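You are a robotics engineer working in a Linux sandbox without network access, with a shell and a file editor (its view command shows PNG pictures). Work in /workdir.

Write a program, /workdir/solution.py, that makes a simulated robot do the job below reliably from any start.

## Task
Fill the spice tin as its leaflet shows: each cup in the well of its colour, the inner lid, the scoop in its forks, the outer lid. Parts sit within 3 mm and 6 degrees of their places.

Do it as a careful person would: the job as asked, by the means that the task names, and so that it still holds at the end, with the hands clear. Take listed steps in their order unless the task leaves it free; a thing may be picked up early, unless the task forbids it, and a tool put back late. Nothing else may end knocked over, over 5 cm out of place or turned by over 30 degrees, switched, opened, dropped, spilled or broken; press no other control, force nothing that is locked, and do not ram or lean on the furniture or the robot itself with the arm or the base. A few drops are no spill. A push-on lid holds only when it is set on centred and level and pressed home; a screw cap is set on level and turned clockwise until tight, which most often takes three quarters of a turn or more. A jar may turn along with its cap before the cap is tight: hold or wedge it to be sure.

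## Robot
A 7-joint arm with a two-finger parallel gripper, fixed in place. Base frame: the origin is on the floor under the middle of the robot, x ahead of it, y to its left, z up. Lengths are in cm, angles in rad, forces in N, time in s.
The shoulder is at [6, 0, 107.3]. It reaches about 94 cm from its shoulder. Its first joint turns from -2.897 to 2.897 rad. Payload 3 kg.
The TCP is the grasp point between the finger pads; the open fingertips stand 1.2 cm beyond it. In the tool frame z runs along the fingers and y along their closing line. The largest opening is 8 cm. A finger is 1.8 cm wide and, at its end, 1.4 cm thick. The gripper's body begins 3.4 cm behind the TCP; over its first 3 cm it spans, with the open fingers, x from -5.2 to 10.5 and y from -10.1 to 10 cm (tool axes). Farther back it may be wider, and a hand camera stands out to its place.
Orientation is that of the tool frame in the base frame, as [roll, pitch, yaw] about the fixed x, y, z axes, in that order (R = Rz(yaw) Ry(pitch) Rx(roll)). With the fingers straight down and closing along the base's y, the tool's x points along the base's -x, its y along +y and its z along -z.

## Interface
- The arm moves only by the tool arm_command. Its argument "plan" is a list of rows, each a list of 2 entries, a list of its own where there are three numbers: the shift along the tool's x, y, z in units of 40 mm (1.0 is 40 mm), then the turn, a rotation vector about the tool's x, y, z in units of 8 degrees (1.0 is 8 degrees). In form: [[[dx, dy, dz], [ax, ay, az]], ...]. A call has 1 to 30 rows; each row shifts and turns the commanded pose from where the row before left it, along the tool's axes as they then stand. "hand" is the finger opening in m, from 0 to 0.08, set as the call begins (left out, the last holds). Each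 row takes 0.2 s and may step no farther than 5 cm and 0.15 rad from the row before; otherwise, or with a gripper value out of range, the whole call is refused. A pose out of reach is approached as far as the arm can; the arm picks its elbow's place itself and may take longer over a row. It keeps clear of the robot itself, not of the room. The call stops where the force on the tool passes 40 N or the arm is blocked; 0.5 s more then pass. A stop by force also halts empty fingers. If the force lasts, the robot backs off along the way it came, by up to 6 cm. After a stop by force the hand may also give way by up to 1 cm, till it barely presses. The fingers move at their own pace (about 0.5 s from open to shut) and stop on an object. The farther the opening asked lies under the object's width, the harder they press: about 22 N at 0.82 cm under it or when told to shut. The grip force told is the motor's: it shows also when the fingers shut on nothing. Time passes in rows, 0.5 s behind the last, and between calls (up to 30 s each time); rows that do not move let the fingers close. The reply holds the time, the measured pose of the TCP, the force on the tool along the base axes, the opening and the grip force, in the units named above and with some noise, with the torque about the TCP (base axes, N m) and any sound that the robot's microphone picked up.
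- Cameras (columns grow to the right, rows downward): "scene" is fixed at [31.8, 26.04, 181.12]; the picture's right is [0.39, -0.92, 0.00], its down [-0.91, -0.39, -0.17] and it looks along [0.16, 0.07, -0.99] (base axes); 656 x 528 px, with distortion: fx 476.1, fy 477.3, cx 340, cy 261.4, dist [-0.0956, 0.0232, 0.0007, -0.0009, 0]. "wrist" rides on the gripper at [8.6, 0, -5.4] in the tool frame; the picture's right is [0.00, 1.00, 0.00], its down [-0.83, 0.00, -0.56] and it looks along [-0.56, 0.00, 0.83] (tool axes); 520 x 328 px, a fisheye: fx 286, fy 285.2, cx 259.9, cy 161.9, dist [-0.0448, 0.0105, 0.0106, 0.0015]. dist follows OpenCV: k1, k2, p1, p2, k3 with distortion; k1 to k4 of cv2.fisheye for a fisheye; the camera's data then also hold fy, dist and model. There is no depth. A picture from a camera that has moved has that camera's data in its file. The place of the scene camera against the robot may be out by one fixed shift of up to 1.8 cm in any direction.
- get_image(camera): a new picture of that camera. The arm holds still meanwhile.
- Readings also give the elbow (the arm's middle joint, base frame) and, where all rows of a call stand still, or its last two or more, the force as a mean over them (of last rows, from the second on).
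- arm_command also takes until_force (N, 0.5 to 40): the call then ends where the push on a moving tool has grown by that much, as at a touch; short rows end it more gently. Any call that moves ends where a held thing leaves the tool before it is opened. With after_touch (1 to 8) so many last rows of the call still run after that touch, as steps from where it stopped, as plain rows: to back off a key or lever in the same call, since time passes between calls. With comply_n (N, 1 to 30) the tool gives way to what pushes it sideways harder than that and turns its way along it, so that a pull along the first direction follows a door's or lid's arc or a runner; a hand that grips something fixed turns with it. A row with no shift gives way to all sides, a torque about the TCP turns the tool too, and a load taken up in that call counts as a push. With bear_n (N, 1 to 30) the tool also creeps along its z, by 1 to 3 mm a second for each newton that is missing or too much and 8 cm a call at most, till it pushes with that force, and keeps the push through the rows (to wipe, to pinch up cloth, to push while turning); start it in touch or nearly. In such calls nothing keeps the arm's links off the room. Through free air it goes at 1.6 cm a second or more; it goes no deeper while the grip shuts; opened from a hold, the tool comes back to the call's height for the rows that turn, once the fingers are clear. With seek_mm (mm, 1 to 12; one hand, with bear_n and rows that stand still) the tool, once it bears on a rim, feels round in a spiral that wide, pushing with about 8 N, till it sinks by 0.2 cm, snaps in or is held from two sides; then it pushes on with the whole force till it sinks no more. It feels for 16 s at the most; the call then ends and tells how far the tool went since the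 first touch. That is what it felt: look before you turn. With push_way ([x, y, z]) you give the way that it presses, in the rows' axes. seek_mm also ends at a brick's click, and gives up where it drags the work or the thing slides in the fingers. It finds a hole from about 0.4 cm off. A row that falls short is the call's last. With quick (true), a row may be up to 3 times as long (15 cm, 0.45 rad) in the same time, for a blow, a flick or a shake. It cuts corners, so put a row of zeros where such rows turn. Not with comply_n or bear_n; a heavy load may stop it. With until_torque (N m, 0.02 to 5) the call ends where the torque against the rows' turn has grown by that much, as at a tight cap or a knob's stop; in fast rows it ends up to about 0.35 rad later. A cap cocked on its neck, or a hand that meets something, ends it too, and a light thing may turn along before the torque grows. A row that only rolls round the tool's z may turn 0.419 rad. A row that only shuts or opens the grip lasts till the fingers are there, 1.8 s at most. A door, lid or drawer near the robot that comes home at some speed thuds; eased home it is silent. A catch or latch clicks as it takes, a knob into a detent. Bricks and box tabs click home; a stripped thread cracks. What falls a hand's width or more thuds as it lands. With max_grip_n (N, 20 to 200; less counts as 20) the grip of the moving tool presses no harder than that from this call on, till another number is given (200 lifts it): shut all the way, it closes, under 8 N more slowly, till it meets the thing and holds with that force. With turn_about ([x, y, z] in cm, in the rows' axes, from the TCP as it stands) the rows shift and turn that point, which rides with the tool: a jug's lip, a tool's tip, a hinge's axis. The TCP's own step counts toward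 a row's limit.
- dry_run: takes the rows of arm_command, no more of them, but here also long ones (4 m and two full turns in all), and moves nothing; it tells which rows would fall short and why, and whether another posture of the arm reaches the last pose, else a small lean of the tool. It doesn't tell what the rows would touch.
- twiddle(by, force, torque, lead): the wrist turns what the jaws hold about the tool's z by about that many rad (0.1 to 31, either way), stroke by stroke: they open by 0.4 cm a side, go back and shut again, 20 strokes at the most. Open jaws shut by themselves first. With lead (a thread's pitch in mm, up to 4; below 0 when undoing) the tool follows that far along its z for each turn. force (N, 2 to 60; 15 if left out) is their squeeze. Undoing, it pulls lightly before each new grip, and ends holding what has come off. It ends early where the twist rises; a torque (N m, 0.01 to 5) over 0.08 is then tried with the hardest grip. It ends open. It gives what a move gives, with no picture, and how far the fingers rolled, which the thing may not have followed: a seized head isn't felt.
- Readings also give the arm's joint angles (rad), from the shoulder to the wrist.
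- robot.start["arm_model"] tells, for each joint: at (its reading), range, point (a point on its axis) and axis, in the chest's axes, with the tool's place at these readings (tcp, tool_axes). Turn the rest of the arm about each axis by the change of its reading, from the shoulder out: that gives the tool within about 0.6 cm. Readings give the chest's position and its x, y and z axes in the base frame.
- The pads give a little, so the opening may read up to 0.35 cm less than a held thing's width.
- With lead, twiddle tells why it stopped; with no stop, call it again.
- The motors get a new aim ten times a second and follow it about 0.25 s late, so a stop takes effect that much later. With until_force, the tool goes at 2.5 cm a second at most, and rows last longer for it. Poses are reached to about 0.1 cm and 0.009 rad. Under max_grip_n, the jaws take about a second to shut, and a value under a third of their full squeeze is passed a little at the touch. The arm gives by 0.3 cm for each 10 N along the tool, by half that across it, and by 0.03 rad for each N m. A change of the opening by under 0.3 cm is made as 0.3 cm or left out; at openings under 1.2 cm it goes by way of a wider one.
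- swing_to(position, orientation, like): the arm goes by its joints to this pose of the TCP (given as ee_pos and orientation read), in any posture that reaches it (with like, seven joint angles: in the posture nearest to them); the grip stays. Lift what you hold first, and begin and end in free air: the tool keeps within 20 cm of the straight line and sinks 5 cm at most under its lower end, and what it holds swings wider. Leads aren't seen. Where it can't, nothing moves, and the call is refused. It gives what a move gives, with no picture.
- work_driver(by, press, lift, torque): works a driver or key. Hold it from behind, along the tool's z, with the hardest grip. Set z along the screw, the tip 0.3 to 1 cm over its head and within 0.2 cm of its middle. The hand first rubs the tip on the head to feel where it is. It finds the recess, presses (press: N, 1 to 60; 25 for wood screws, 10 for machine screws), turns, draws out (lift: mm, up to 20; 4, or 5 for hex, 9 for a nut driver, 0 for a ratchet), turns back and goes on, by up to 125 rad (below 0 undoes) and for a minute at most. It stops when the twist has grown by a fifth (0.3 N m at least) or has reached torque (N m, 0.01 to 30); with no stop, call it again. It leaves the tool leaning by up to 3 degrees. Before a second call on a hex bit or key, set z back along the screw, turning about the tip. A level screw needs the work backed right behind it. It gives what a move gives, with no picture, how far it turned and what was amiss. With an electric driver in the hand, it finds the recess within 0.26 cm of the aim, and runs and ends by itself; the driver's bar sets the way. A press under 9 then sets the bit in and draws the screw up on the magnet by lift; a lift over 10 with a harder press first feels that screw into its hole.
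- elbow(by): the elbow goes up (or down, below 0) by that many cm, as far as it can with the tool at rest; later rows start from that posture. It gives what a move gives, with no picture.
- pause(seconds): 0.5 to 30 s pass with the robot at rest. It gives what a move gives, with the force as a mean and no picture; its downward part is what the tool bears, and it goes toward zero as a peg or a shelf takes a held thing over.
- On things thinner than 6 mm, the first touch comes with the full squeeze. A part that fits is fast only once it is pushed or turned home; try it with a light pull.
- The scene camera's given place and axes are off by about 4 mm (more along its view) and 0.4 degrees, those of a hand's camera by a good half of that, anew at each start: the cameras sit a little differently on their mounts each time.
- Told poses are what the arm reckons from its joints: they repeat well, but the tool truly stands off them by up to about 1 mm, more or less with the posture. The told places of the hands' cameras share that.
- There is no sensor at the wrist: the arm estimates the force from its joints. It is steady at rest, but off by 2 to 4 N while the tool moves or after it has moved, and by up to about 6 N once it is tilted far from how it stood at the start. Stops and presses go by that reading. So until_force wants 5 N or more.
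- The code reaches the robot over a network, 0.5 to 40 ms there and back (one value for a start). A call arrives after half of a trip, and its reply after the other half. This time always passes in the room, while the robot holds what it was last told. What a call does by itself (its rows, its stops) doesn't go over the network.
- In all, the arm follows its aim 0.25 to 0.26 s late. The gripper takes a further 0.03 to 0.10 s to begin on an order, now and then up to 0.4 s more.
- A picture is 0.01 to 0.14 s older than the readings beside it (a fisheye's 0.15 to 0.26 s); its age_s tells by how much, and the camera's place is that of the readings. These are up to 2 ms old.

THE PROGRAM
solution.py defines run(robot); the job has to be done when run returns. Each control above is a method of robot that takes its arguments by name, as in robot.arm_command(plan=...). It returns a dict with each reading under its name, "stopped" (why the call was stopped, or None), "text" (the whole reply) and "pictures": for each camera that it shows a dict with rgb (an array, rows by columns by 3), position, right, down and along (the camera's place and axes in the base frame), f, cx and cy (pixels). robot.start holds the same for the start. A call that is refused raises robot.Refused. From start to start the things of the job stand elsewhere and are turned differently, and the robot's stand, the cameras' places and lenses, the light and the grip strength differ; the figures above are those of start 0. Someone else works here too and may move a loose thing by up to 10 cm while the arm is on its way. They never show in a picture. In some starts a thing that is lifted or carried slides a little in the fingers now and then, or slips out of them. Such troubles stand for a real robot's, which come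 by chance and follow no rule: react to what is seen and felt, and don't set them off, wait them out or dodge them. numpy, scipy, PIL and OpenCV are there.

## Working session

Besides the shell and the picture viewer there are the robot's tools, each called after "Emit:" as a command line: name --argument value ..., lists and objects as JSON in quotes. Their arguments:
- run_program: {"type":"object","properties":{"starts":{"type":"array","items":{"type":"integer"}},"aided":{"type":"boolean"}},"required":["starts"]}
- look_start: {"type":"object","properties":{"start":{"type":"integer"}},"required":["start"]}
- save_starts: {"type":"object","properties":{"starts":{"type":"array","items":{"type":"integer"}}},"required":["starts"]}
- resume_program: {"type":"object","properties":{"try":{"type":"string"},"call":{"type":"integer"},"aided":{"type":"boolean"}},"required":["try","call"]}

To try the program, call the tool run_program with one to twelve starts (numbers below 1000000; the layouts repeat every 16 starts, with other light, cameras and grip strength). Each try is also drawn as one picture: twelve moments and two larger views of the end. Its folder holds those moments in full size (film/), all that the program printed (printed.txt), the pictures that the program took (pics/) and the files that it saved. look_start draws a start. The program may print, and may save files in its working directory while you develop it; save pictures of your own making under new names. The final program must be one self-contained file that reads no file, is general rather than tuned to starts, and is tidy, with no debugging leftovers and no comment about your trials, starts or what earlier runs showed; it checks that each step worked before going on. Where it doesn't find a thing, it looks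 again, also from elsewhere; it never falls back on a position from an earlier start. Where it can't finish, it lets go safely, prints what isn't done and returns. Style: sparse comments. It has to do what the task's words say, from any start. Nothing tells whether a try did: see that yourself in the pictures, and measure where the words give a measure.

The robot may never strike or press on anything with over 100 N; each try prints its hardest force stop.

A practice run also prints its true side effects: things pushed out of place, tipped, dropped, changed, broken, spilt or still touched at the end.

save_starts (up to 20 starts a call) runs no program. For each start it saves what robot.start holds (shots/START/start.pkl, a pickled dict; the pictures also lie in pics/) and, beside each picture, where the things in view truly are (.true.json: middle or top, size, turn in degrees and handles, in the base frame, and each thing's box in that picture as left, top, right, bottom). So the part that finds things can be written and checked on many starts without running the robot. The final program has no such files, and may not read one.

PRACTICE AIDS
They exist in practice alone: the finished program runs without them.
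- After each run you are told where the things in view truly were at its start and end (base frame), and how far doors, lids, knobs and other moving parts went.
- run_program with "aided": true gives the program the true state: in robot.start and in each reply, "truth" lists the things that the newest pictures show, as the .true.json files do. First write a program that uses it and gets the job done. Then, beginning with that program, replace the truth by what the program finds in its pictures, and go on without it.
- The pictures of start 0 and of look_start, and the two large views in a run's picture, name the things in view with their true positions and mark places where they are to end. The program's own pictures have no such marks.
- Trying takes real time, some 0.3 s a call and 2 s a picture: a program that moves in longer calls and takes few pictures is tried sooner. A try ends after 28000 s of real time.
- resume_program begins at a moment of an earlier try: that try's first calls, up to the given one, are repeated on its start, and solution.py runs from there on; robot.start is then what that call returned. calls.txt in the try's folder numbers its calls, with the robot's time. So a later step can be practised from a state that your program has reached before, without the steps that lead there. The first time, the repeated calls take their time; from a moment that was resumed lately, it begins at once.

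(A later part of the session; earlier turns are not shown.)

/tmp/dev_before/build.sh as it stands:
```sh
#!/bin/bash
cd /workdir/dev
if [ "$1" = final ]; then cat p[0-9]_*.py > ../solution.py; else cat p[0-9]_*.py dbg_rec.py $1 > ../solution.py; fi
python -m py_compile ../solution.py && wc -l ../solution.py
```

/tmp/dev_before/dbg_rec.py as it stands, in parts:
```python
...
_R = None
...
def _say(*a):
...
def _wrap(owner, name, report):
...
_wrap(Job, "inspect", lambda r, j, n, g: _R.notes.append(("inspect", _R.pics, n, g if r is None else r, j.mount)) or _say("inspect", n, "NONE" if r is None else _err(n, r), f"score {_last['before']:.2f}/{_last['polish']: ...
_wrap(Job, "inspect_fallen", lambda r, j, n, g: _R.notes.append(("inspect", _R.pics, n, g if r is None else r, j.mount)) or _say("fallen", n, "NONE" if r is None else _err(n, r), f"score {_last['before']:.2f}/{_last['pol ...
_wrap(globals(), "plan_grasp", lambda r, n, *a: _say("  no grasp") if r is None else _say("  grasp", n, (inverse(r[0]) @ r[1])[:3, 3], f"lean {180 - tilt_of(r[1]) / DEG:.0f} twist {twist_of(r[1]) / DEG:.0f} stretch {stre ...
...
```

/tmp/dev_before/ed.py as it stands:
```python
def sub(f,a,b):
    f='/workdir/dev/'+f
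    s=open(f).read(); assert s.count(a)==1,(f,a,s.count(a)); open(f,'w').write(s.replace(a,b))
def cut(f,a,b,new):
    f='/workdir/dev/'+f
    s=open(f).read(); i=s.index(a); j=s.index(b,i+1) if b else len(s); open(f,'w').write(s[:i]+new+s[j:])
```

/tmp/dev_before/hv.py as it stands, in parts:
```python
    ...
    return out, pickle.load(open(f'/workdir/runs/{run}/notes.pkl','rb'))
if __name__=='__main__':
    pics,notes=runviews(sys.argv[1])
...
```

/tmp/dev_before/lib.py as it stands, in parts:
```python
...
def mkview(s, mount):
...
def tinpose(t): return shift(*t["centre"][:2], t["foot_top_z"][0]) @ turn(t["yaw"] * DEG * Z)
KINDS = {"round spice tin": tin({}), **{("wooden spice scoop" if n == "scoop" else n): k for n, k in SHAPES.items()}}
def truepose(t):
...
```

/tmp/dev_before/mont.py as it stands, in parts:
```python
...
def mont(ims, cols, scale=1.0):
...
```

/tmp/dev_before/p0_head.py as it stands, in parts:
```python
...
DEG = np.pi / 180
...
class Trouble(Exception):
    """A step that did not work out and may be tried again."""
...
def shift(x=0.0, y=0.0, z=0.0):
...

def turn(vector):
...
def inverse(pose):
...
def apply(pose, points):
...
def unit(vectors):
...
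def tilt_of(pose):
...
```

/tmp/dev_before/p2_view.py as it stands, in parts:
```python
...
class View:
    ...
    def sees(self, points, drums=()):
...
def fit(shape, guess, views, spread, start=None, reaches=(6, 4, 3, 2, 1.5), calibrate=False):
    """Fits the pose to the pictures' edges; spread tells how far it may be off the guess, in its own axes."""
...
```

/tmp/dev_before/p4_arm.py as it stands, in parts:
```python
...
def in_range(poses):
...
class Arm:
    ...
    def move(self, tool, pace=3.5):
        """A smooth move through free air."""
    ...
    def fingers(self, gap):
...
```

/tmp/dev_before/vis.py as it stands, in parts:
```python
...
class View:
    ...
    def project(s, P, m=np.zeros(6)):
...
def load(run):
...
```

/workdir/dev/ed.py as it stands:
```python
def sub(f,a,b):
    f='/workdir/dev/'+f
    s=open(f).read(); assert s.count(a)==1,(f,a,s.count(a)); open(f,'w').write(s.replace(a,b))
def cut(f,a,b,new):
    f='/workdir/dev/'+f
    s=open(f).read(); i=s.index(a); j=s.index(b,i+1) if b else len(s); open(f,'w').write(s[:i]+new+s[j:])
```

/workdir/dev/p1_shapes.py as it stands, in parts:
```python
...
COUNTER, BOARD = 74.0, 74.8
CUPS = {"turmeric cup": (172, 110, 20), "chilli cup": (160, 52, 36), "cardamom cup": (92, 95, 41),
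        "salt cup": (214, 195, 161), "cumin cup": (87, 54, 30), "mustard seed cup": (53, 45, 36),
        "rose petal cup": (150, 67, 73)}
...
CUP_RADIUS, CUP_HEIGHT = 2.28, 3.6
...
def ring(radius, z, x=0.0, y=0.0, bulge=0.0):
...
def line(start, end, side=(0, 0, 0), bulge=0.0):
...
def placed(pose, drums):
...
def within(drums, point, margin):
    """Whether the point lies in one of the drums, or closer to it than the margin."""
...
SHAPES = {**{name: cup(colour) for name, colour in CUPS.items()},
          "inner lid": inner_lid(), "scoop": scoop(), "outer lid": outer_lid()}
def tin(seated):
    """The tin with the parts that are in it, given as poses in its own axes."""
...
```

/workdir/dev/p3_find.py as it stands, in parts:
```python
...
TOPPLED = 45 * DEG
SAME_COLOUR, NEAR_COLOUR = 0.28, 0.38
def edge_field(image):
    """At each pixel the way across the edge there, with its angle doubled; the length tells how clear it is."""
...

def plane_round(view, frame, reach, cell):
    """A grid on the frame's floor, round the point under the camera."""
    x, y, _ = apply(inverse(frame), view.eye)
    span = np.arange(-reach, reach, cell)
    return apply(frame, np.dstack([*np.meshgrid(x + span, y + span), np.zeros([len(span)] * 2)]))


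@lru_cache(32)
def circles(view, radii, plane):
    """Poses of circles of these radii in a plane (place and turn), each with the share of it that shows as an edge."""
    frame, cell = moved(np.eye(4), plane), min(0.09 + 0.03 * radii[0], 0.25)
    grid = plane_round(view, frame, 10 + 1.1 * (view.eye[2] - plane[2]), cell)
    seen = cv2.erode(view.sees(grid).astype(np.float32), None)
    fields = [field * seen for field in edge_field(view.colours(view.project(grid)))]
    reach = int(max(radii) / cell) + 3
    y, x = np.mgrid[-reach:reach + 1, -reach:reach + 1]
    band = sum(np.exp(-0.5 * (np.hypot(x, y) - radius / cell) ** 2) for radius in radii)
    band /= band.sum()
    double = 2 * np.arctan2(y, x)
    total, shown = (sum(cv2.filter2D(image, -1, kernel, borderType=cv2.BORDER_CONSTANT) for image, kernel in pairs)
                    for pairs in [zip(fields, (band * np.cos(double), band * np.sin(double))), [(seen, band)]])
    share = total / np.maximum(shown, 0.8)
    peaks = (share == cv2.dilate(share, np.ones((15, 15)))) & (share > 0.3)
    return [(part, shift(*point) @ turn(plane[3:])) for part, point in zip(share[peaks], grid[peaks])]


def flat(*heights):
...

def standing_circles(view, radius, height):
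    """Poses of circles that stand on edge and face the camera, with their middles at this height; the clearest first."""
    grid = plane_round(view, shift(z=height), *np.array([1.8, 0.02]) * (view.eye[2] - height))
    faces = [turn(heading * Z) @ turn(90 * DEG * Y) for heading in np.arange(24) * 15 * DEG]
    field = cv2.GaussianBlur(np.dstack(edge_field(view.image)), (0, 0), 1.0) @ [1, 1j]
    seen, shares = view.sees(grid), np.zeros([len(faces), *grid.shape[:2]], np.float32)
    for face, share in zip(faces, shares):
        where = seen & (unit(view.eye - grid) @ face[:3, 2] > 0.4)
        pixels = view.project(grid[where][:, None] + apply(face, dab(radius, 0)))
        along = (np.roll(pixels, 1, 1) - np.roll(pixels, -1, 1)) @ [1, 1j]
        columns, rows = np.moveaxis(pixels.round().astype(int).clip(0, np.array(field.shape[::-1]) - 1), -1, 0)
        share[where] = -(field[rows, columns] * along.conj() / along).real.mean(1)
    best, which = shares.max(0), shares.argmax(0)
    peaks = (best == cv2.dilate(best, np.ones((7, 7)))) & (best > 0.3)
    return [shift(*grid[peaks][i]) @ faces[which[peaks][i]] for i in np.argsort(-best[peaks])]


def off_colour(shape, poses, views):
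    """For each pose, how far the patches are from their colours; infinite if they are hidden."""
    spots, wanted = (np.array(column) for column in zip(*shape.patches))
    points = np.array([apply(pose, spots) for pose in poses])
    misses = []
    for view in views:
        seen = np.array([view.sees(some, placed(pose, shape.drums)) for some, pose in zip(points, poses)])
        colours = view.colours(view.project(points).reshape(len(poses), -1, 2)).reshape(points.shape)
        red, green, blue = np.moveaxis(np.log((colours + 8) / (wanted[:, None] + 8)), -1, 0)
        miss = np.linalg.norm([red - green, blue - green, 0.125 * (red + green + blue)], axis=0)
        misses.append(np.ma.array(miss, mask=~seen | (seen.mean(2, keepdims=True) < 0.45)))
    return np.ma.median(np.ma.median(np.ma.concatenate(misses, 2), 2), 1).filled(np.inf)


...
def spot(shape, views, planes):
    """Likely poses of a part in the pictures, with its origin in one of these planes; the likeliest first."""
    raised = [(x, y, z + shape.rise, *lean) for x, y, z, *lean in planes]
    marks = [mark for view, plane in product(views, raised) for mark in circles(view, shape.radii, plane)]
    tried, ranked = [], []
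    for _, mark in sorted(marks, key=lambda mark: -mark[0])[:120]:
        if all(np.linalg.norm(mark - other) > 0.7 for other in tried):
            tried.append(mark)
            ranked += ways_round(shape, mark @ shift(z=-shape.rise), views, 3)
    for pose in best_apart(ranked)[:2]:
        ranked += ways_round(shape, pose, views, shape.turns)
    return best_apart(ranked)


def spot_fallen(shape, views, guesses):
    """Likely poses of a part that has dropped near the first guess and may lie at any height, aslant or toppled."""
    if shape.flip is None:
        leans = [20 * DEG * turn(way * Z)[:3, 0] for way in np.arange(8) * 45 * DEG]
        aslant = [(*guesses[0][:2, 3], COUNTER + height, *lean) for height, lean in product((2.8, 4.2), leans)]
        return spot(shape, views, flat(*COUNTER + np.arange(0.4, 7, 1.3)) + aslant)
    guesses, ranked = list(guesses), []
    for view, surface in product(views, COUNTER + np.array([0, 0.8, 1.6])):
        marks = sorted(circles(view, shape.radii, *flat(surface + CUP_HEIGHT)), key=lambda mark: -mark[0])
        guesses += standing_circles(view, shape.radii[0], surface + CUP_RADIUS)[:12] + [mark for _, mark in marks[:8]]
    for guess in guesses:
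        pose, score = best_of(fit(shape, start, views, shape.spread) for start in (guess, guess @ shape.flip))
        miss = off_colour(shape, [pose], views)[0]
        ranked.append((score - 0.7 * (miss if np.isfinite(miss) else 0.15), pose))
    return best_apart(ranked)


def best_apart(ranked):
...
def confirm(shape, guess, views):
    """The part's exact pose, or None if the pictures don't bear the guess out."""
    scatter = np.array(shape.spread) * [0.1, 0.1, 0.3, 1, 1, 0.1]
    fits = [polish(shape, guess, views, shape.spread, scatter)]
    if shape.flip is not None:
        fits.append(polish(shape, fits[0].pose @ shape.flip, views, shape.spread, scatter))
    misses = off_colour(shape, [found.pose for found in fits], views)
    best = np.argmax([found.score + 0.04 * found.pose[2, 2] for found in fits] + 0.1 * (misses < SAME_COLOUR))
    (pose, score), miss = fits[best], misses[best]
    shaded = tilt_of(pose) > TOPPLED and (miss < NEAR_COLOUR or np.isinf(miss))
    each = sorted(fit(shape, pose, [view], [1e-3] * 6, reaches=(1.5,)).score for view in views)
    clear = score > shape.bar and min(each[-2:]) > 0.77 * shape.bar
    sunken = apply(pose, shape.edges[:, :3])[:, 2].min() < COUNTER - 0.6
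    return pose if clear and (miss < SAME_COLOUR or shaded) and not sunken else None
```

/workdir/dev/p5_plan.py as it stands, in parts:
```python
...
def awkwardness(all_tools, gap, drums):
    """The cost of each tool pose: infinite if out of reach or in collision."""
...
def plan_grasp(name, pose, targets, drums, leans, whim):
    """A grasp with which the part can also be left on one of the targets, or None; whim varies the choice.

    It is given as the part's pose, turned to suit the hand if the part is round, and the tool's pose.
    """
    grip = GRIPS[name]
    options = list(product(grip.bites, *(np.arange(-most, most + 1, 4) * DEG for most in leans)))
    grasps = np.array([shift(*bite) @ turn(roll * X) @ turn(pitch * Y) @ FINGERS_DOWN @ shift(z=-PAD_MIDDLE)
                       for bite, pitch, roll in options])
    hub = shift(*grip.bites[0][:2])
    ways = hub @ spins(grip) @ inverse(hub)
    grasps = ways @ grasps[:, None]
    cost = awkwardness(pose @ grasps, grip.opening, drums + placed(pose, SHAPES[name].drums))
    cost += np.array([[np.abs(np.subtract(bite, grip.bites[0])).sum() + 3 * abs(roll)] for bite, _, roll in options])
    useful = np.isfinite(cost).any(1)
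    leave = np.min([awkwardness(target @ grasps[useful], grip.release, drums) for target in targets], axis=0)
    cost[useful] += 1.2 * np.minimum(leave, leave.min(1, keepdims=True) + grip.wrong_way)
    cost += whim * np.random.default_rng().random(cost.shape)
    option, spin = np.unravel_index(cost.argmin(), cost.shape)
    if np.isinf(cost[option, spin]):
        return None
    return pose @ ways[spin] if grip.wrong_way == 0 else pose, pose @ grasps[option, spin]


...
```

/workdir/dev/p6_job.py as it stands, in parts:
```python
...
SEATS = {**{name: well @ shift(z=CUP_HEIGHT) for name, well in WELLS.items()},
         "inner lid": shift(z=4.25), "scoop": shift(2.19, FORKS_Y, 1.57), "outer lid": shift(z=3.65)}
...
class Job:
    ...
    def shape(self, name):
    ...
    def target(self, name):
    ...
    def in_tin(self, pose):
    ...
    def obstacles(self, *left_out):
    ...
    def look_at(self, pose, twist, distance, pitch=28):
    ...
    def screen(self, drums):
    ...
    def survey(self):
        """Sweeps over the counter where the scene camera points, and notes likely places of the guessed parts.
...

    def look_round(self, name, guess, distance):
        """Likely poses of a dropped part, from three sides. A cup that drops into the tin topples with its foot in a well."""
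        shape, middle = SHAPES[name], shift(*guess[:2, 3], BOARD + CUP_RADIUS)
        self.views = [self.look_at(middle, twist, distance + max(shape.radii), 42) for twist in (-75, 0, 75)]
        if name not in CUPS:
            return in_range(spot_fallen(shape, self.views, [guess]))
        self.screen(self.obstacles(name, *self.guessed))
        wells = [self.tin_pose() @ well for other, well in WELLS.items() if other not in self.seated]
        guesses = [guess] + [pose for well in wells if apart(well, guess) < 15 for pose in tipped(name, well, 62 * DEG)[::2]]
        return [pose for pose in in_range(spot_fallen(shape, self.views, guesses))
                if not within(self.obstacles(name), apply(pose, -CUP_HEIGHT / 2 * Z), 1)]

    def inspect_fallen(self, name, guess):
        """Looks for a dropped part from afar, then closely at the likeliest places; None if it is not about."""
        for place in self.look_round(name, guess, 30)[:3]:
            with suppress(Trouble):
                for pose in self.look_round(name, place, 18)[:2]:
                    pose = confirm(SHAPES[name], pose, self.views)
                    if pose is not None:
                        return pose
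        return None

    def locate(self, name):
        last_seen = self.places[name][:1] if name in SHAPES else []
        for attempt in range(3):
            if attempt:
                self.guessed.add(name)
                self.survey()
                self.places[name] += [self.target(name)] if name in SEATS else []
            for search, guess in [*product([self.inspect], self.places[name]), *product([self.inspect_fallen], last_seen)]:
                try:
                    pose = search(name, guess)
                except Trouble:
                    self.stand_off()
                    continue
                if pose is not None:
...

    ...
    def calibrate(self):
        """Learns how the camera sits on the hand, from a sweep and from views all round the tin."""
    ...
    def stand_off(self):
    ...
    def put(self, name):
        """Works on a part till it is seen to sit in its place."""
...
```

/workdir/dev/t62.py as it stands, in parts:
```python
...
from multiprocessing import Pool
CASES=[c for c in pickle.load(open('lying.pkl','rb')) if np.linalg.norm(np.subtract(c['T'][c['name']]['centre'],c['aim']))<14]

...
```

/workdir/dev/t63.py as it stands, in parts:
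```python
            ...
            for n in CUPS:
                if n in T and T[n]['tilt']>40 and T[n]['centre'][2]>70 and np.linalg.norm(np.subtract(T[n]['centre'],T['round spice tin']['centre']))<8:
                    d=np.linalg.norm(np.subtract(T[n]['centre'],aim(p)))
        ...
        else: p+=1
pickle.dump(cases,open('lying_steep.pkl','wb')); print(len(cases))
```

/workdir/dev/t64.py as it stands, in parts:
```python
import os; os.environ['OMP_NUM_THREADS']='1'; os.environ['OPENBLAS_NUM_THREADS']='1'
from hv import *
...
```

```bash
cd /workdir/dev && python - <<'E'
from ed import *
cut('p3_find.py','def plane_round','@lru_cache','''def grid_round(frame, point, reach, cell):
    """A grid on the frame's floor, round the place under the point."""
    x, y, _ = apply(inverse(frame), point)
    span = np.arange(-reach, reach, cell)
    return apply(frame, np.dstack([*np.meshgrid(x + span, y + span), np.zeros([len(span)] * 2)]))


''')
sub('p3_find.py','grid = plane_round(view, frame, 10','grid = grid_round(frame, view.eye, 10')
cut('p3_find.py','def standing_circles','def off_colour','''def wall_share(view, field, middles, axis):
    """For cups with these middles, how much of the outline of the wall's near half shows as an edge."""
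    half = np.vstack([ring(CUP_RADIUS, 1.75)[2:17:2], line([CUP_RADIUS, 0, -1.5], [CUP_RADIUS, 0, 1.5])[::3]])
    points, ways = (np.vstack([part, part * [-1, 1, -1]]) for part in (half[:, :3], half[:, 3:6]))
    across = unit(np.cross(view.eye - middles, axis))
    frames = np.stack(np.broadcast_arrays(across, np.cross(axis, across), axis), 1)
    pixels, ahead = (view.project(middles[:, None] + spots @ frames) for spots in (points, points + 0.05 * ways))
    along = (ahead - pixels) @ [1, 1j]
    columns, rows = np.moveaxis(pixels.round().astype(int).clip(0, np.array(field.shape[::-1]) - 1), -1, 0)
    return -(field[rows, columns] * along.conj() / along).real.mean(1)


def lying_cups(views, point):
    """Poses of a toppled cup round the point; the clearest first."""
    grid = grid_round(np.eye(4), point, *np.linalg.norm(views[0].eye - point) * np.array([0.75, 0.015]))
    poses = [shift(z=COUNTER + height) @ turn(heading * DEG * Z) @ turn(tilt * DEG * Y)
             for height, tilt, end in [(2.3, 90, 180), (3.0, 90, 180), (3.1, 62, 360)] for heading in range(0, end, 15)]
    shares, counts = np.zeros([len(poses), *grid.shape[:2]]), 0
    for view in views:
        field = cv2.GaussianBlur(np.dstack(edge_field(view.image)), (0, 0), 1.0) @ [1, 1j]
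        seen = view.sees(grid + (COUNTER + 4.5) * Z)
        counts += seen
        for pose, share in zip(poses, shares):
            share[seen] += wall_share(view, field, grid[seen] + pose[:3, 3], pose[:3, 2])
    best, which = shares.max(0) / np.maximum(counts, 2), shares.argmax(0)
    peaks = (best == cv2.dilate(best, np.ones((5, 5)))) & (best > 0.25)
    return [shift(*grid[peaks][i]) @ poses[which[peaks][i]] @ shift(z=CUP_HEIGHT / 2) for i in np.argsort(-best[peaks])]


''')
cut('p3_find.py','def spot_fallen','    for guess in guesses:','''def spot_fallen(shape, views, guess):
    """Likely poses of a part that has dropped near the guess and may lie at any height, aslant or toppled."""
    if shape.flip is None:
        leans = [20 * DEG * turn(way * Z)[:3, 0] for way in np.arange(8) * 45 * DEG]
        aslant = [(*guess[:2, 3], COUNTER + height, *lean) for height, lean in product((2.8, 4.2), leans)]
        return spot(shape, views, flat(*COUNTER + np.arange(0.4, 7, 1.3)) + aslant)
    guesses, ranked = [guess] + lying_cups(views, guess[:3, 3])[:30], []
    for view, plane in product(views, flat(*COUNTER + CUP_HEIGHT + np.array([0, 0.8, 1.6]))):
        guesses += [mark for _, mark in sorted(circles(view, shape.radii, plane), key=lambda mark: -mark[0])[:8]]
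''')
E
cat > t65.py <<'E'
import os; os.environ['OMP_NUM_THREADS']='1'; os.environ['OPENBLAS_NUM_THREADS']='1'
from hv import *
import time
from multiprocessing import Pool
CASES=[c for f in ('lying.pkl','lying_steep.pkl') for c in pickle.load(open(f,'rb')) if np.linalg.norm(np.subtract(c['T'][c['name']]['centre'],c['aim']))<18]
def setup(c):
    views=[mkview(s,c['mount']) for s in c['shots']]; T=c['T']; name=c['name']
    seated={n:SEATS[n] for n in CUPS if n in T and n!=name and T[n]['centre'][2]==76.2 and np.linalg.norm(np.subtract(T[n]['centre'],T['round spice tin']['centre']))<7}
    drums=placed(tinpose(T['round spice tin']),tin(seated).drums)
    for v in views: v.blockers+=drums
    others=[d for n,k in KINDS.items() if n in T and n!=name and n!='round spice tin' and n not in seated for d in placed(truepose(T[n]),k.drums)]
    return views,drums+others
def ev(c):
    t=c['T'][c['name']]
    views,drums=setup(c); t0=time.time(); sh=SHAPES[c['name']]
    L=spot_fallen(sh,views,shift(*c['aim'][:2],78.4))
    L=[p for p in L if not within(drums,apply(p,-1.8*Z),1)]
    d=lambda p: np.linalg.norm(apply(p,-1.8*Z)-t['centre'])
    k=next((i for i,p in enumerate(L) if d(p)<1),None)
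    dist=np.linalg.norm(views[1].eye-c['aim'])
    s=f"{c['run']} {c['ps'][0]} n{len(views)} {c['name'][:6]} tilt {t['tilt']} dist {dist:.0f} {time.time()-t0:.0f}s rank {k}/{len(L)} "+(f"d {d(L[k]):.2f}" if k is not None else "")
    if dist<25:
        for p in L[:2]:
            q=confirm(sh,p,views); sc=max(fit(sh,x,views,sh.spread).score for x in (p,p@sh.flip))
            s+=f" => ({sc:.2f}) "+("NONE" if q is None else f"d {d(q):.2f} tilt {tilt_of(q)/DEG:.0f}")
            if q is not None: break
    return s
if __name__=='__main__':
    with Pool(2) as p:
        for s in p.imap(ev,CASES):
            if s: print(s,flush=True)
E
time python t65.py
```

```text
020_start0 19 n3 turmer tilt 90 dist 32 9s rank 0/4 d 0.09
020_start0 22 n3 turmer tilt 90 dist 20 9s rank 0/4 d 0.10 => (0.64) d 0.10 tilt 90
020_start5 19 n3 turmer tilt 90 dist 32 9s rank 0/5 d 0.14
020_start5 22 n3 turmer tilt 90 dist 20 8s rank 0/1 d 0.10 => (0.60) d 0.10 tilt 90
020_start5 44 n3 chilli tilt 91 dist 32 9s rank 0/2 d 0.05
020_start5 47 n3 chilli tilt 91 dist 20 8s rank 0/2 d 0.03 => (0.56) d 0.03 tilt 92
020_start5 56 n3 chilli tilt 166 dist 32 9s rank 0/2 d 0.09
020_start5 59 n3 chilli tilt 166 dist 20 8s rank 0/1 d 0.04 => (0.61) d 0.04 tilt 165
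020_start5 67 n3 chilli tilt 168 dist 32 9s rank 0/1 d 0.10
020_start5 70 n3 chilli tilt 168 dist 20 8s rank 0/2 d 0.09 => (0.63) d 0.09 tilt 167
020_start5 78 n3 chilli tilt 90 dist 32 9s rank 0/1 d 0.11
020_start5 101 n3 chilli tilt 90 dist 20 8s rank 0/1 d 0.07 => (0.60) d 0.07 tilt 90
021_start12 18 n3 turmer tilt 90 dist 32 9s rank 0/5 d 0.10
021_start12 22 n3 turmer tilt 90 dist 20 8s rank None/0 
021_start12 63 n3 chilli tilt 90 dist 32 9s rank 0/2 d 0.12
021_start12 66 n3 chilli tilt 90 dist 20 8s rank 0/1 d 0.07 => (0.57) d 0.07 tilt 91
021_start12 74 n3 chilli tilt 180 dist 32 9s rank 0/3 d 0.09
021_start12 78 n3 chilli tilt 180 dist 20 8s rank 0/1 d 0.05 => (0.62) d 0.05 tilt 179
021_start12 86 n3 chilli tilt 90 dist 32 9s rank 0/2 d 0.09
021_start12 103 n3 chilli tilt 90 dist 20 8s rank 0/1 d 0.02 => (0.54) d 0.02 tilt 90
021_start12 131 n3 salt c tilt 90 dist 32 9s rank 0/1 d 0.05
021_start12 134 n3 salt c tilt 90 dist 20 9s rank 0/1 d 0.05 => (0.62) d 0.06 tilt 90
021_start12 158 n3 mustar tilt 90 dist 32 9s rank 0/2 d 0.32
021_start12 161 n3 mustar tilt 90 dist 20 9s rank 0/1 d 0.03 => (0.50) d 0.03 tilt 90
021_start14 19 n3 turmer tilt 180 dist 32 8s rank 0/4 d 0.07
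021_start14 22 n3 turmer tilt 180 dist 20 8s rank 0/1 d 0.07 => (0.64) d 0.07 tilt 179
021_start21 29 n3 chilli tilt 91 dist 32 9s rank 0/1 d 0.14
021_start21 33 n3 chilli tilt 91 dist 20 8s rank 0/2 d 0.15 => (0.57) d 0.15 tilt 91
021_start21 42 n3 chilli tilt 165 dist 32 9s rank 0/1 d 0.11
021_start21 45 n3 chilli tilt 165 dist 20 8s rank 0/2 d 0.08 => (0.61) d 0.08 tilt 164
031_start38 97 n3 rose p tilt 47 dist 32 9s rank 0/1 d 0.17
031_start39 17 n3 turmer tilt 66 dist 32 8s rank None/0 
031_start39 43 n3 turmer tilt 66 dist 32 9s rank 0/2 d 0.08
031_start40 24 n3 turmer tilt 70 dist 32 8s rank 0/2 d 0.13
031_start41 23 n3 chilli tilt 67 dist 32 9s rank None/1 
031_start41 27 n3 chilli tilt 67 dist 20 8s rank None/0 
031_start41 46 n3 chilli tilt 67 dist 32 9s rank 0/3 d 0.02
034_start38 60 n3 mustar tilt 87 dist 32 9s rank None/2 
034_start38 63 n3 mustar tilt 87 dist 21 8s rank 0/1 d 0.20 => (0.49) NONE
034_start38 66 n3 mustar tilt 87 dist 20 8s rank None/0 
034_start38 117 n3 mustar tilt 90 dist 33 9s rank 0/3 d 0.13
034_start38 120 n3 mustar tilt 90 dist 20 8s rank 0/4 d 0.16 => (0.60) d 0.16 tilt 90
034_start38 142 n3 mustar tilt 90 dist 20 8s rank 0/5 d 0.15 => (0.58) d 0.15 tilt 90
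034_start40 35 n3 chilli tilt 180 dist 32 9s rank 0/1 d 0.04
034_start40 38 n3 chilli tilt 180 dist 20 8s rank 0/1 d 0.04 => (0.59) d 0.04 tilt 179
034_start40 50 n3 chilli tilt 180 dist 32 9s rank 0/3 d 0.01
034_start40 61 n3 chilli tilt 91 dist 32 9s rank 0/6 d 0.05
034_start40 99 n3 chilli tilt 91 dist 32 9s rank 0/4 d 0.08
034_start40 103 n3 chilli tilt 91 dist 20 8s rank 0/1 d 0.05 => (0.53) d 0.04 tilt 91
034_start40 150 n3 cardam tilt 88 dist 32 9s rank None/0 
034_start40 206 n3 cardam tilt 88 dist 20 9s rank None/0 
034_start41 29 n3 chilli tilt 67 dist 32 8s rank None/3 
034_start41 52 n3 chilli tilt 67 dist 32 9s rank 0/2 d 0.11
034_start41 83 n3 chilli tilt 67 dist 32 9s rank 0/2 d 0.11
034_start41 89 n3 chilli tilt 67 dist 20 8s rank None/0 
031_start38 75 n2 rose p tilt 47 dist 18 5s rank 1/3 d 0.41 => (0.40) NONE => (0.52) d 0.19 tilt 47
031_start38 80 n2 rose p tilt 47 dist 18 5s rank 0/1 d 0.44 => (0.75) d 0.24 tilt 47
031_start38 86 n2 rose p tilt 47 dist 18 5s rank 0/2 d 0.21 => (0.77) d 0.21 tilt 47
031_start39 15 n2 turmer tilt 66 dist 18 5s rank 3/4 d 0.10 => (0.33) NONE => (0.37) NONE
031_start39 31 n2 turmer tilt 66 dist 18 4s rank 2/3 d 0.15 => (0.32) NONE => (0.33) NONE
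031_start39 34 n2 turmer tilt 66 dist 18 5s rank 0/4 d 0.05 => (0.51) d 0.05 tilt 66
031_start40 15 n2 turmer tilt 70 dist 18 5s rank 0/3 d 0.09 => (0.50) d 0.10 tilt 71
031_start40 18 n2 turmer tilt 70 dist 17 5s rank None/0 
031_start40 20 n2 turmer tilt 70 dist 17 4s rank 7/9 d 0.67 => (0.42) NONE => (0.41) NONE
031_start41 21 n2 chilli tilt 67 dist 17 5s rank None/0 
031_start41 37 n2 chilli tilt 67 dist 17 5s rank 0/1 d 0.50 => (0.40) NONE
031_start41 40 n2 chilli tilt 67 dist 17 4s rank 0/3 d 0.25 => (0.48) d 0.25 tilt 63
034_start38 51 n2 mustar tilt 87 dist 18 5s rank 1/4 d 0.21 => (0.39) d 5.76 tilt 78
034_start38 97 n2 mustar tilt 87 dist 18 5s rank 0/4 d 0.24 => (0.52) d 0.24 tilt 88
034_start40 141 n2 cardam tilt 88 dist 18 6s rank 0/1 d 0.07 => (0.48) d 0.07 tilt 88
034_start40 160 n2 cardam tilt 88 dist 18 5s rank 0/1 d 0.08 => (0.48) d 0.09 tilt 88
034_start40 188 n2 cardam tilt 88 dist 18 6s rank 0/1 d 0.05 => (0.50) d 0.04 tilt 88
034_start41 27 n2 chilli tilt 67 dist 17 5s rank 0/2 d 0.17 => (0.55) d 0.17 tilt 66
034_start41 40 n2 chilli tilt 67 dist 17 5s rank 0/1 d 0.47 => (0.34) d 0.15 tilt 66
034_start41 43 n2 chilli tilt 67 dist 17 5s rank 0/2 d 0.28 => (0.46) d 0.19 tilt 67
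real	5m2.988s
user	9m38.368s
sys	0m18.827s
```

```bash
cd /workdir/dev && python - <<'E'
from ed import *
cut('p3_find.py','    for guess in guesses:','    return best_apart(ranked)','''    for guess, way in product(guesses, (np.eye(4), shape.flip)):
        pose, score = fit(shape, guess @ way, views, shape.spread)
        miss = off_colour(shape, [pose], views)[0]
        ranked.append((score - 0.7 * (miss if np.isfinite(miss) else 0.15), pose))
''')
E
sed -n '/^def spot_fallen/,/^def best_apart/p' p3_find.py; time python t65.py | awk '{print}' | grep -vE "rank 0/[0-9]+ d 0.[0-9]+( => \([0-9.]+\) d 0\.[0-2].*)?$"
```

```text
def spot_fallen(shape, views, guess):
    """Likely poses of a part that has dropped near the guess and may lie at any height, aslant or toppled."""
    if shape.flip is None:
        leans = [20 * DEG * turn(way * Z)[:3, 0] for way in np.arange(8) * 45 * DEG]
        aslant = [(*guess[:2, 3], COUNTER + height, *lean) for height, lean in product((2.8, 4.2), leans)]
        return spot(shape, views, flat(*COUNTER + np.arange(0.4, 7, 1.3)) + aslant)
    guesses, ranked = [guess] + lying_cups(views, guess[:3, 3])[:30], []
    for view, plane in product(views, flat(*COUNTER + CUP_HEIGHT + np.array([0, 0.8, 1.6]))):
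        guesses += [mark for _, mark in sorted(circles(view, shape.radii, plane), key=lambda mark: -mark[0])[:8]]
    for guess, way in product(guesses, (np.eye(4), shape.flip)):
        pose, score = fit(shape, guess @ way, views, shape.spread)
        miss = off_colour(shape, [pose], views)[0]
        ranked.append((score - 0.7 * (miss if np.isfinite(miss) else 0.15), pose))
    return best_apart(ranked)


def best_apart(ranked):
021_start12 22 n3 turmer tilt 90 dist 20 8s rank None/0 
031_start39 17 n3 turmer tilt 66 dist 32 10s rank None/0 
031_start41 23 n3 chilli tilt 67 dist 32 10s rank None/2 
031_start41 27 n3 chilli tilt 67 dist 20 9s rank None/0 
034_start38 63 n3 mustar tilt 87 dist 21 9s rank 0/3 d 0.18 => (0.49) NONE => (0.39) NONE
034_start38 66 n3 mustar tilt 87 dist 20 9s rank None/0 
034_start40 150 n3 cardam tilt 88 dist 32 10s rank None/0 
034_start40 206 n3 cardam tilt 88 dist 20 10s rank None/0 
034_start41 29 n3 chilli tilt 67 dist 32 11s rank 2/4 d 0.49
034_start41 89 n3 chilli tilt 67 dist 20 9s rank None/0 
031_start38 75 n2 rose p tilt 47 dist 18 6s rank 1/3 d 0.41 => (0.40) NONE => (0.52) d 0.19 tilt 47
031_start39 15 n2 turmer tilt 66 dist 18 6s rank 0/5 d 0.20 => (0.47) NONE => (0.33) NONE
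031_start39 31 n2 turmer tilt 66 dist 18 6s rank 2/4 d 0.17 => (0.32) NONE => (0.33) NONE
031_start40 18 n2 turmer tilt 70 dist 17 6s rank None/0 
031_start40 20 n2 turmer tilt 70 dist 17 5s rank 8/10 d 0.67 => (0.46) NONE => (0.42) NONE
031_start41 21 n2 chilli tilt 67 dist 17 6s rank 0/1 d 0.26 => (0.40) NONE
031_start41 37 n2 chilli tilt 67 dist 17 6s rank 0/3 d 0.50 => (0.40) NONE => (0.48) d 0.20 tilt 67
034_start38 51 n2 mustar tilt 87 dist 18 6s rank 1/6 d 0.21 => (0.39) d 5.76 tilt 78
real	5m38.628s
user	10m41.912s
sys	0m20.251s
```

```bash
cd /workdir/dev && cat > t66.py <<'E'
from t65 import *
ims=[]
for c in CASES:
    if (c['run'],c['ps'][0]) not in [('021_start12',22),('034_start40',206),('034_start40',150),('031_start39',17),('031_start40',18),('034_start38',66)]: continue
    t=c['T'][c['name']]; views,drums=setup(c); sh=SHAPES[c['name']]
    d=lambda p: np.linalg.norm(apply(p,-1.8*Z)-t['centre'])
    L=lying_cups(views,np.array([*c['aim'][:2],78.4])); k=next((i for i,p in enumerate(L) if d(p)<1.2),None)
    print(c['run'],c['ps'],t['tilt'],'rank',k,len(L))
    if k is None: continue
    for way in (np.eye(4),sh.flip):
        p,s=fit(sh,L[k]@way,views,sh.spread); print(f"   score {s:.2f} d {d(p):.2f} tilt {tilt_of(p)/DEG:.0f} miss {off_colour(sh,[p],views)[0]:.2f}",[round(float(off_colour(sh,[p],[v])[0]),2) for v in views], within(drums,apply(p,-1.8*Z),1))
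    for v in views:
        u=v.project(np.array([t['centre']]))[0].astype(int); im=np.pad(v.rgb,((70,70),(70,70),(0,0)))[u[1]:u[1]+140,u[0]:u[0]+140,::-1]
        ims.append(cv2.resize(im,None,fx=1.8,fy=1.8))
cv2.imwrite('/tmp/m.png',mont(ims,6))
E
python t66.py
```

```text
021_start12 [22, 23, 24] 90 rank 0 33
   score 0.57 d 0.02 tilt 90 miss 1.17 [1.17, inf, inf] False
   score 0.31 d 0.12 tilt 91 miss 1.27 [inf, 1.27, 1.25] False
031_start39 [17, 18, 19] 66 rank 11 80
   score 0.22 d 0.68 tilt 51 miss 1.28 [1.28, 1.05, 1.29] False
   score 0.27 d 0.72 tilt 119 miss inf [inf, inf, inf] False
034_start38 [66, 67, 68] 87 rank 9 51
   score 0.23 d 1.16 tilt 58 miss 0.20 [inf, inf, 0.2] False
   score 0.26 d 1.08 tilt 119 miss inf [inf, inf, inf] False
034_start40 [150, 151, 152] 88 rank 18 50
   score 0.35 d 0.11 tilt 95 miss 0.60 [0.61, 0.59, inf] False
   score 0.47 d 0.09 tilt 87 miss 0.59 [inf, inf, 0.59] False
034_start40 [206, 207, 208] 88 rank 8 56
   score 0.36 d 0.17 tilt 88 miss 0.60 [0.6, 0.61, inf] False
   score 0.50 d 0.03 tilt 87 miss 0.70 [inf, inf, 0.7] False
031_start40 [18, 19] 70 rank 1 58
   score 0.28 d 0.62 tilt 64 miss 0.27 [0.15, 1.25] False
   score 0.23 d 0.66 tilt 115 miss inf [inf, inf] False
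```

View /tmp/m.png

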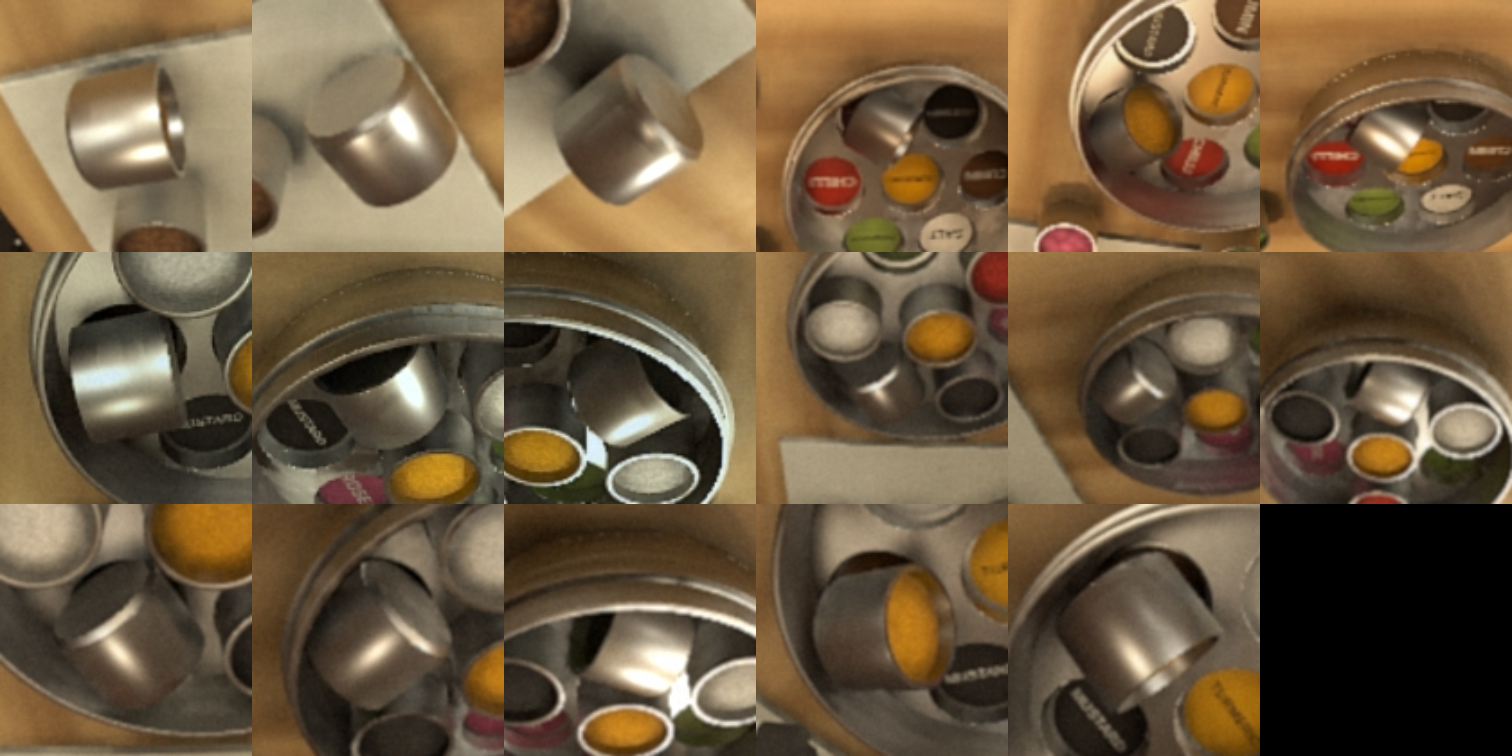

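```bash
cd /workdir/dev && python - <<'E'
from ed import *
sub('p3_find.py','ranked.append((score - 0.7 * (miss if np.isfinite(miss) else 0.15), pose))','ranked.append((score - 0.7 * (min(miss, 0.2) if tilt_of(pose) > TOPPLED else miss), pose))')
sub('p3_find.py','''    shaded = tilt_of(pose) > TOPPLED and (miss < NEAR_COLOUR or np.isinf(miss))
''','')
sub('p3_find.py','(miss < SAME_COLOUR or shaded)','(miss < SAME_COLOUR or tilt_of(pose) > TOPPLED)')
sub('p3_find.py','''if the pictures don't bear the guess out."""''','''if the pictures don't bear the guess out. A toppled cup shows no colour."""''')
sub('p3_find.py','''and not sunken else None
''','''and not sunken else None


''')
cut('p6_job.py','    def look_round','    def inspect_fallen','''    def look_round(self, name, guess, distance):
        """Likely poses of a dropped part, from three sides; steeply where the tin's wall is in the way."""
        shape, middle = SHAPES[name], shift(*guess[:2, 3], BOARD + CUP_RADIUS)
        pitch = 20 if name in CUPS and self.in_tin(guess) else 42
        self.views = [self.look_at(middle, twist, distance + max(shape.radii), pitch) for twist in (-75, 0, 75)]
        if name not in CUPS:
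            return in_range(spot_fallen(shape, self.views, guess))
        self.screen(self.obstacles(name, *self.guessed))
        return [pose for pose in in_range(spot_fallen(shape, self.views, guess))
                if not within(self.obstacles(name), apply(pose, -CUP_HEIGHT / 2 * Z), 1)]

''')
E
head -c 300 p4_arm.py; time python t65.py | grep -vE "rank 0/[0-9]+ d 0.[0-9]+( => \([0-9.]+\) d 0\.[0-2].*)?$"
```

```text
# ---------------------------------------------------------------- arm

SHOULDER = np.array([6.0, 0.0, 107.3])
WRIST_BACK, WRIST_SIDE = 20.7, 8.8
STRETCH = (23.5, 71.6)
TWIST = (-124 * DEG, 222 * DEG)
FINGERS_DOWN = turn(np.pi * Y)
CAMERA_PLACE, CAMERA_PITCH = np.array([8.6, 0.0, -5.4]), 34 * DEG


021_start12 158 n3 mustar tilt 90 dist 32 10s rank 1/3 d 0.32
031_start39 17 n3 turmer tilt 66 dist 32 11s rank None/0 
031_start41 23 n3 chilli tilt 67 dist 32 12s rank None/1 
031_start41 27 n3 chilli tilt 67 dist 20 9s rank None/0 
034_start38 66 n3 mustar tilt 87 dist 20 9s rank None/0 
034_start41 29 n3 chilli tilt 67 dist 32 11s rank 1/4 d 0.30
034_start41 89 n3 chilli tilt 67 dist 20 9s rank None/0 
031_start38 75 n2 rose p tilt 47 dist 18 6s rank 1/2 d 0.41 => (0.40) NONE => (0.52) d 0.19 tilt 47
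031_start40 18 n2 turmer tilt 70 dist 17 7s rank None/0 
031_start40 20 n2 turmer tilt 70 dist 17 6s rank None/7  => (0.46) NONE => (0.36) NONE
031_start41 21 n2 chilli tilt 67 dist 17 6s rank 0/2 d 0.30 => (0.47) NONE => (0.40) NONE
031_start41 37 n2 chilli tilt 67 dist 17 6s rank 0/2 d 0.50 => (0.40) NONE => (0.48) d 0.20 tilt 67
real	5m51.391s
user	11m8.490s
sys	0m21.980s
```

```bash
cd /workdir/dev && python - <<'E'
from ed import *
sub('p5_plan.py','''    cost += np.array([[np.abs''','''    cost = np.maximum(cost, awkwardness(pose @ grasps, grip.width, drums))
    cost += np.array([[np.abs''')
sub('p6_job.py','def inspect_fallen(self, name, guess):','def inspect_fallen(self, name, guess, distance):')
sub('p6_job.py','self.look_round(name, guess, 30)[:3]','self.look_round(name, guess, distance)[:3]')
cut('p6_job.py','''        for attempt in range(3):
            if attempt:
                self.guessed.add(name)''','''                except Trouble:
                    self.stand_off()''','''        for attempt, distance in enumerate((30, 45, 22)):
            if attempt:
                self.guessed.add(name)
                self.survey()
                self.places[name] += [self.target(name)] if name in SEATS else []
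            for search, *where in [*product([self.inspect], self.places[name]),
                                   *product([self.inspect_fallen], last_seen, [distance])]:
                try:
                    pose = search(name, *where)
''')
sub('dbg_rec.py','_wrap(Job, "inspect_fallen", lambda r, j, n, g:','_wrap(Job, "inspect_fallen", lambda r, j, n, g, d:')
E
cat > tiltput.py <<'E'


_dropped = set()
_carry = Job.carry
def _slipping(self, seat):
    name, hold, source = self.load
    if name in _dropped or tilt_of(source) < 8 * DEG or name not in CUPS or source[0, 3] < 45:
        return _carry(self, seat)
    _dropped.add(name)
    self.arm.move(shift(z=4.5) @ self.arm.aim, 1.5)
    self.arm.fingers(6)
    self.places[name], self.load = [shift(*(self.arm.pose @ hold)[:2, 3], SHAPES[name].level)], None
    _say("======== dropped", name)
    raise Trouble("let fall")
Job.carry = _slipping
def _work(self):
    self.arm.fingers(8)
    self.calibrate()
    for name in CUPS:
        if _R.truth[name]["tilt"] > 8 and _R.truth[name]["centre"][0] > 45:
            with suppress(Lost):
                self.put(name)
Job.work = _work
E
./build.sh tiltput.py
```

```text
1390 ../solution.py
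```

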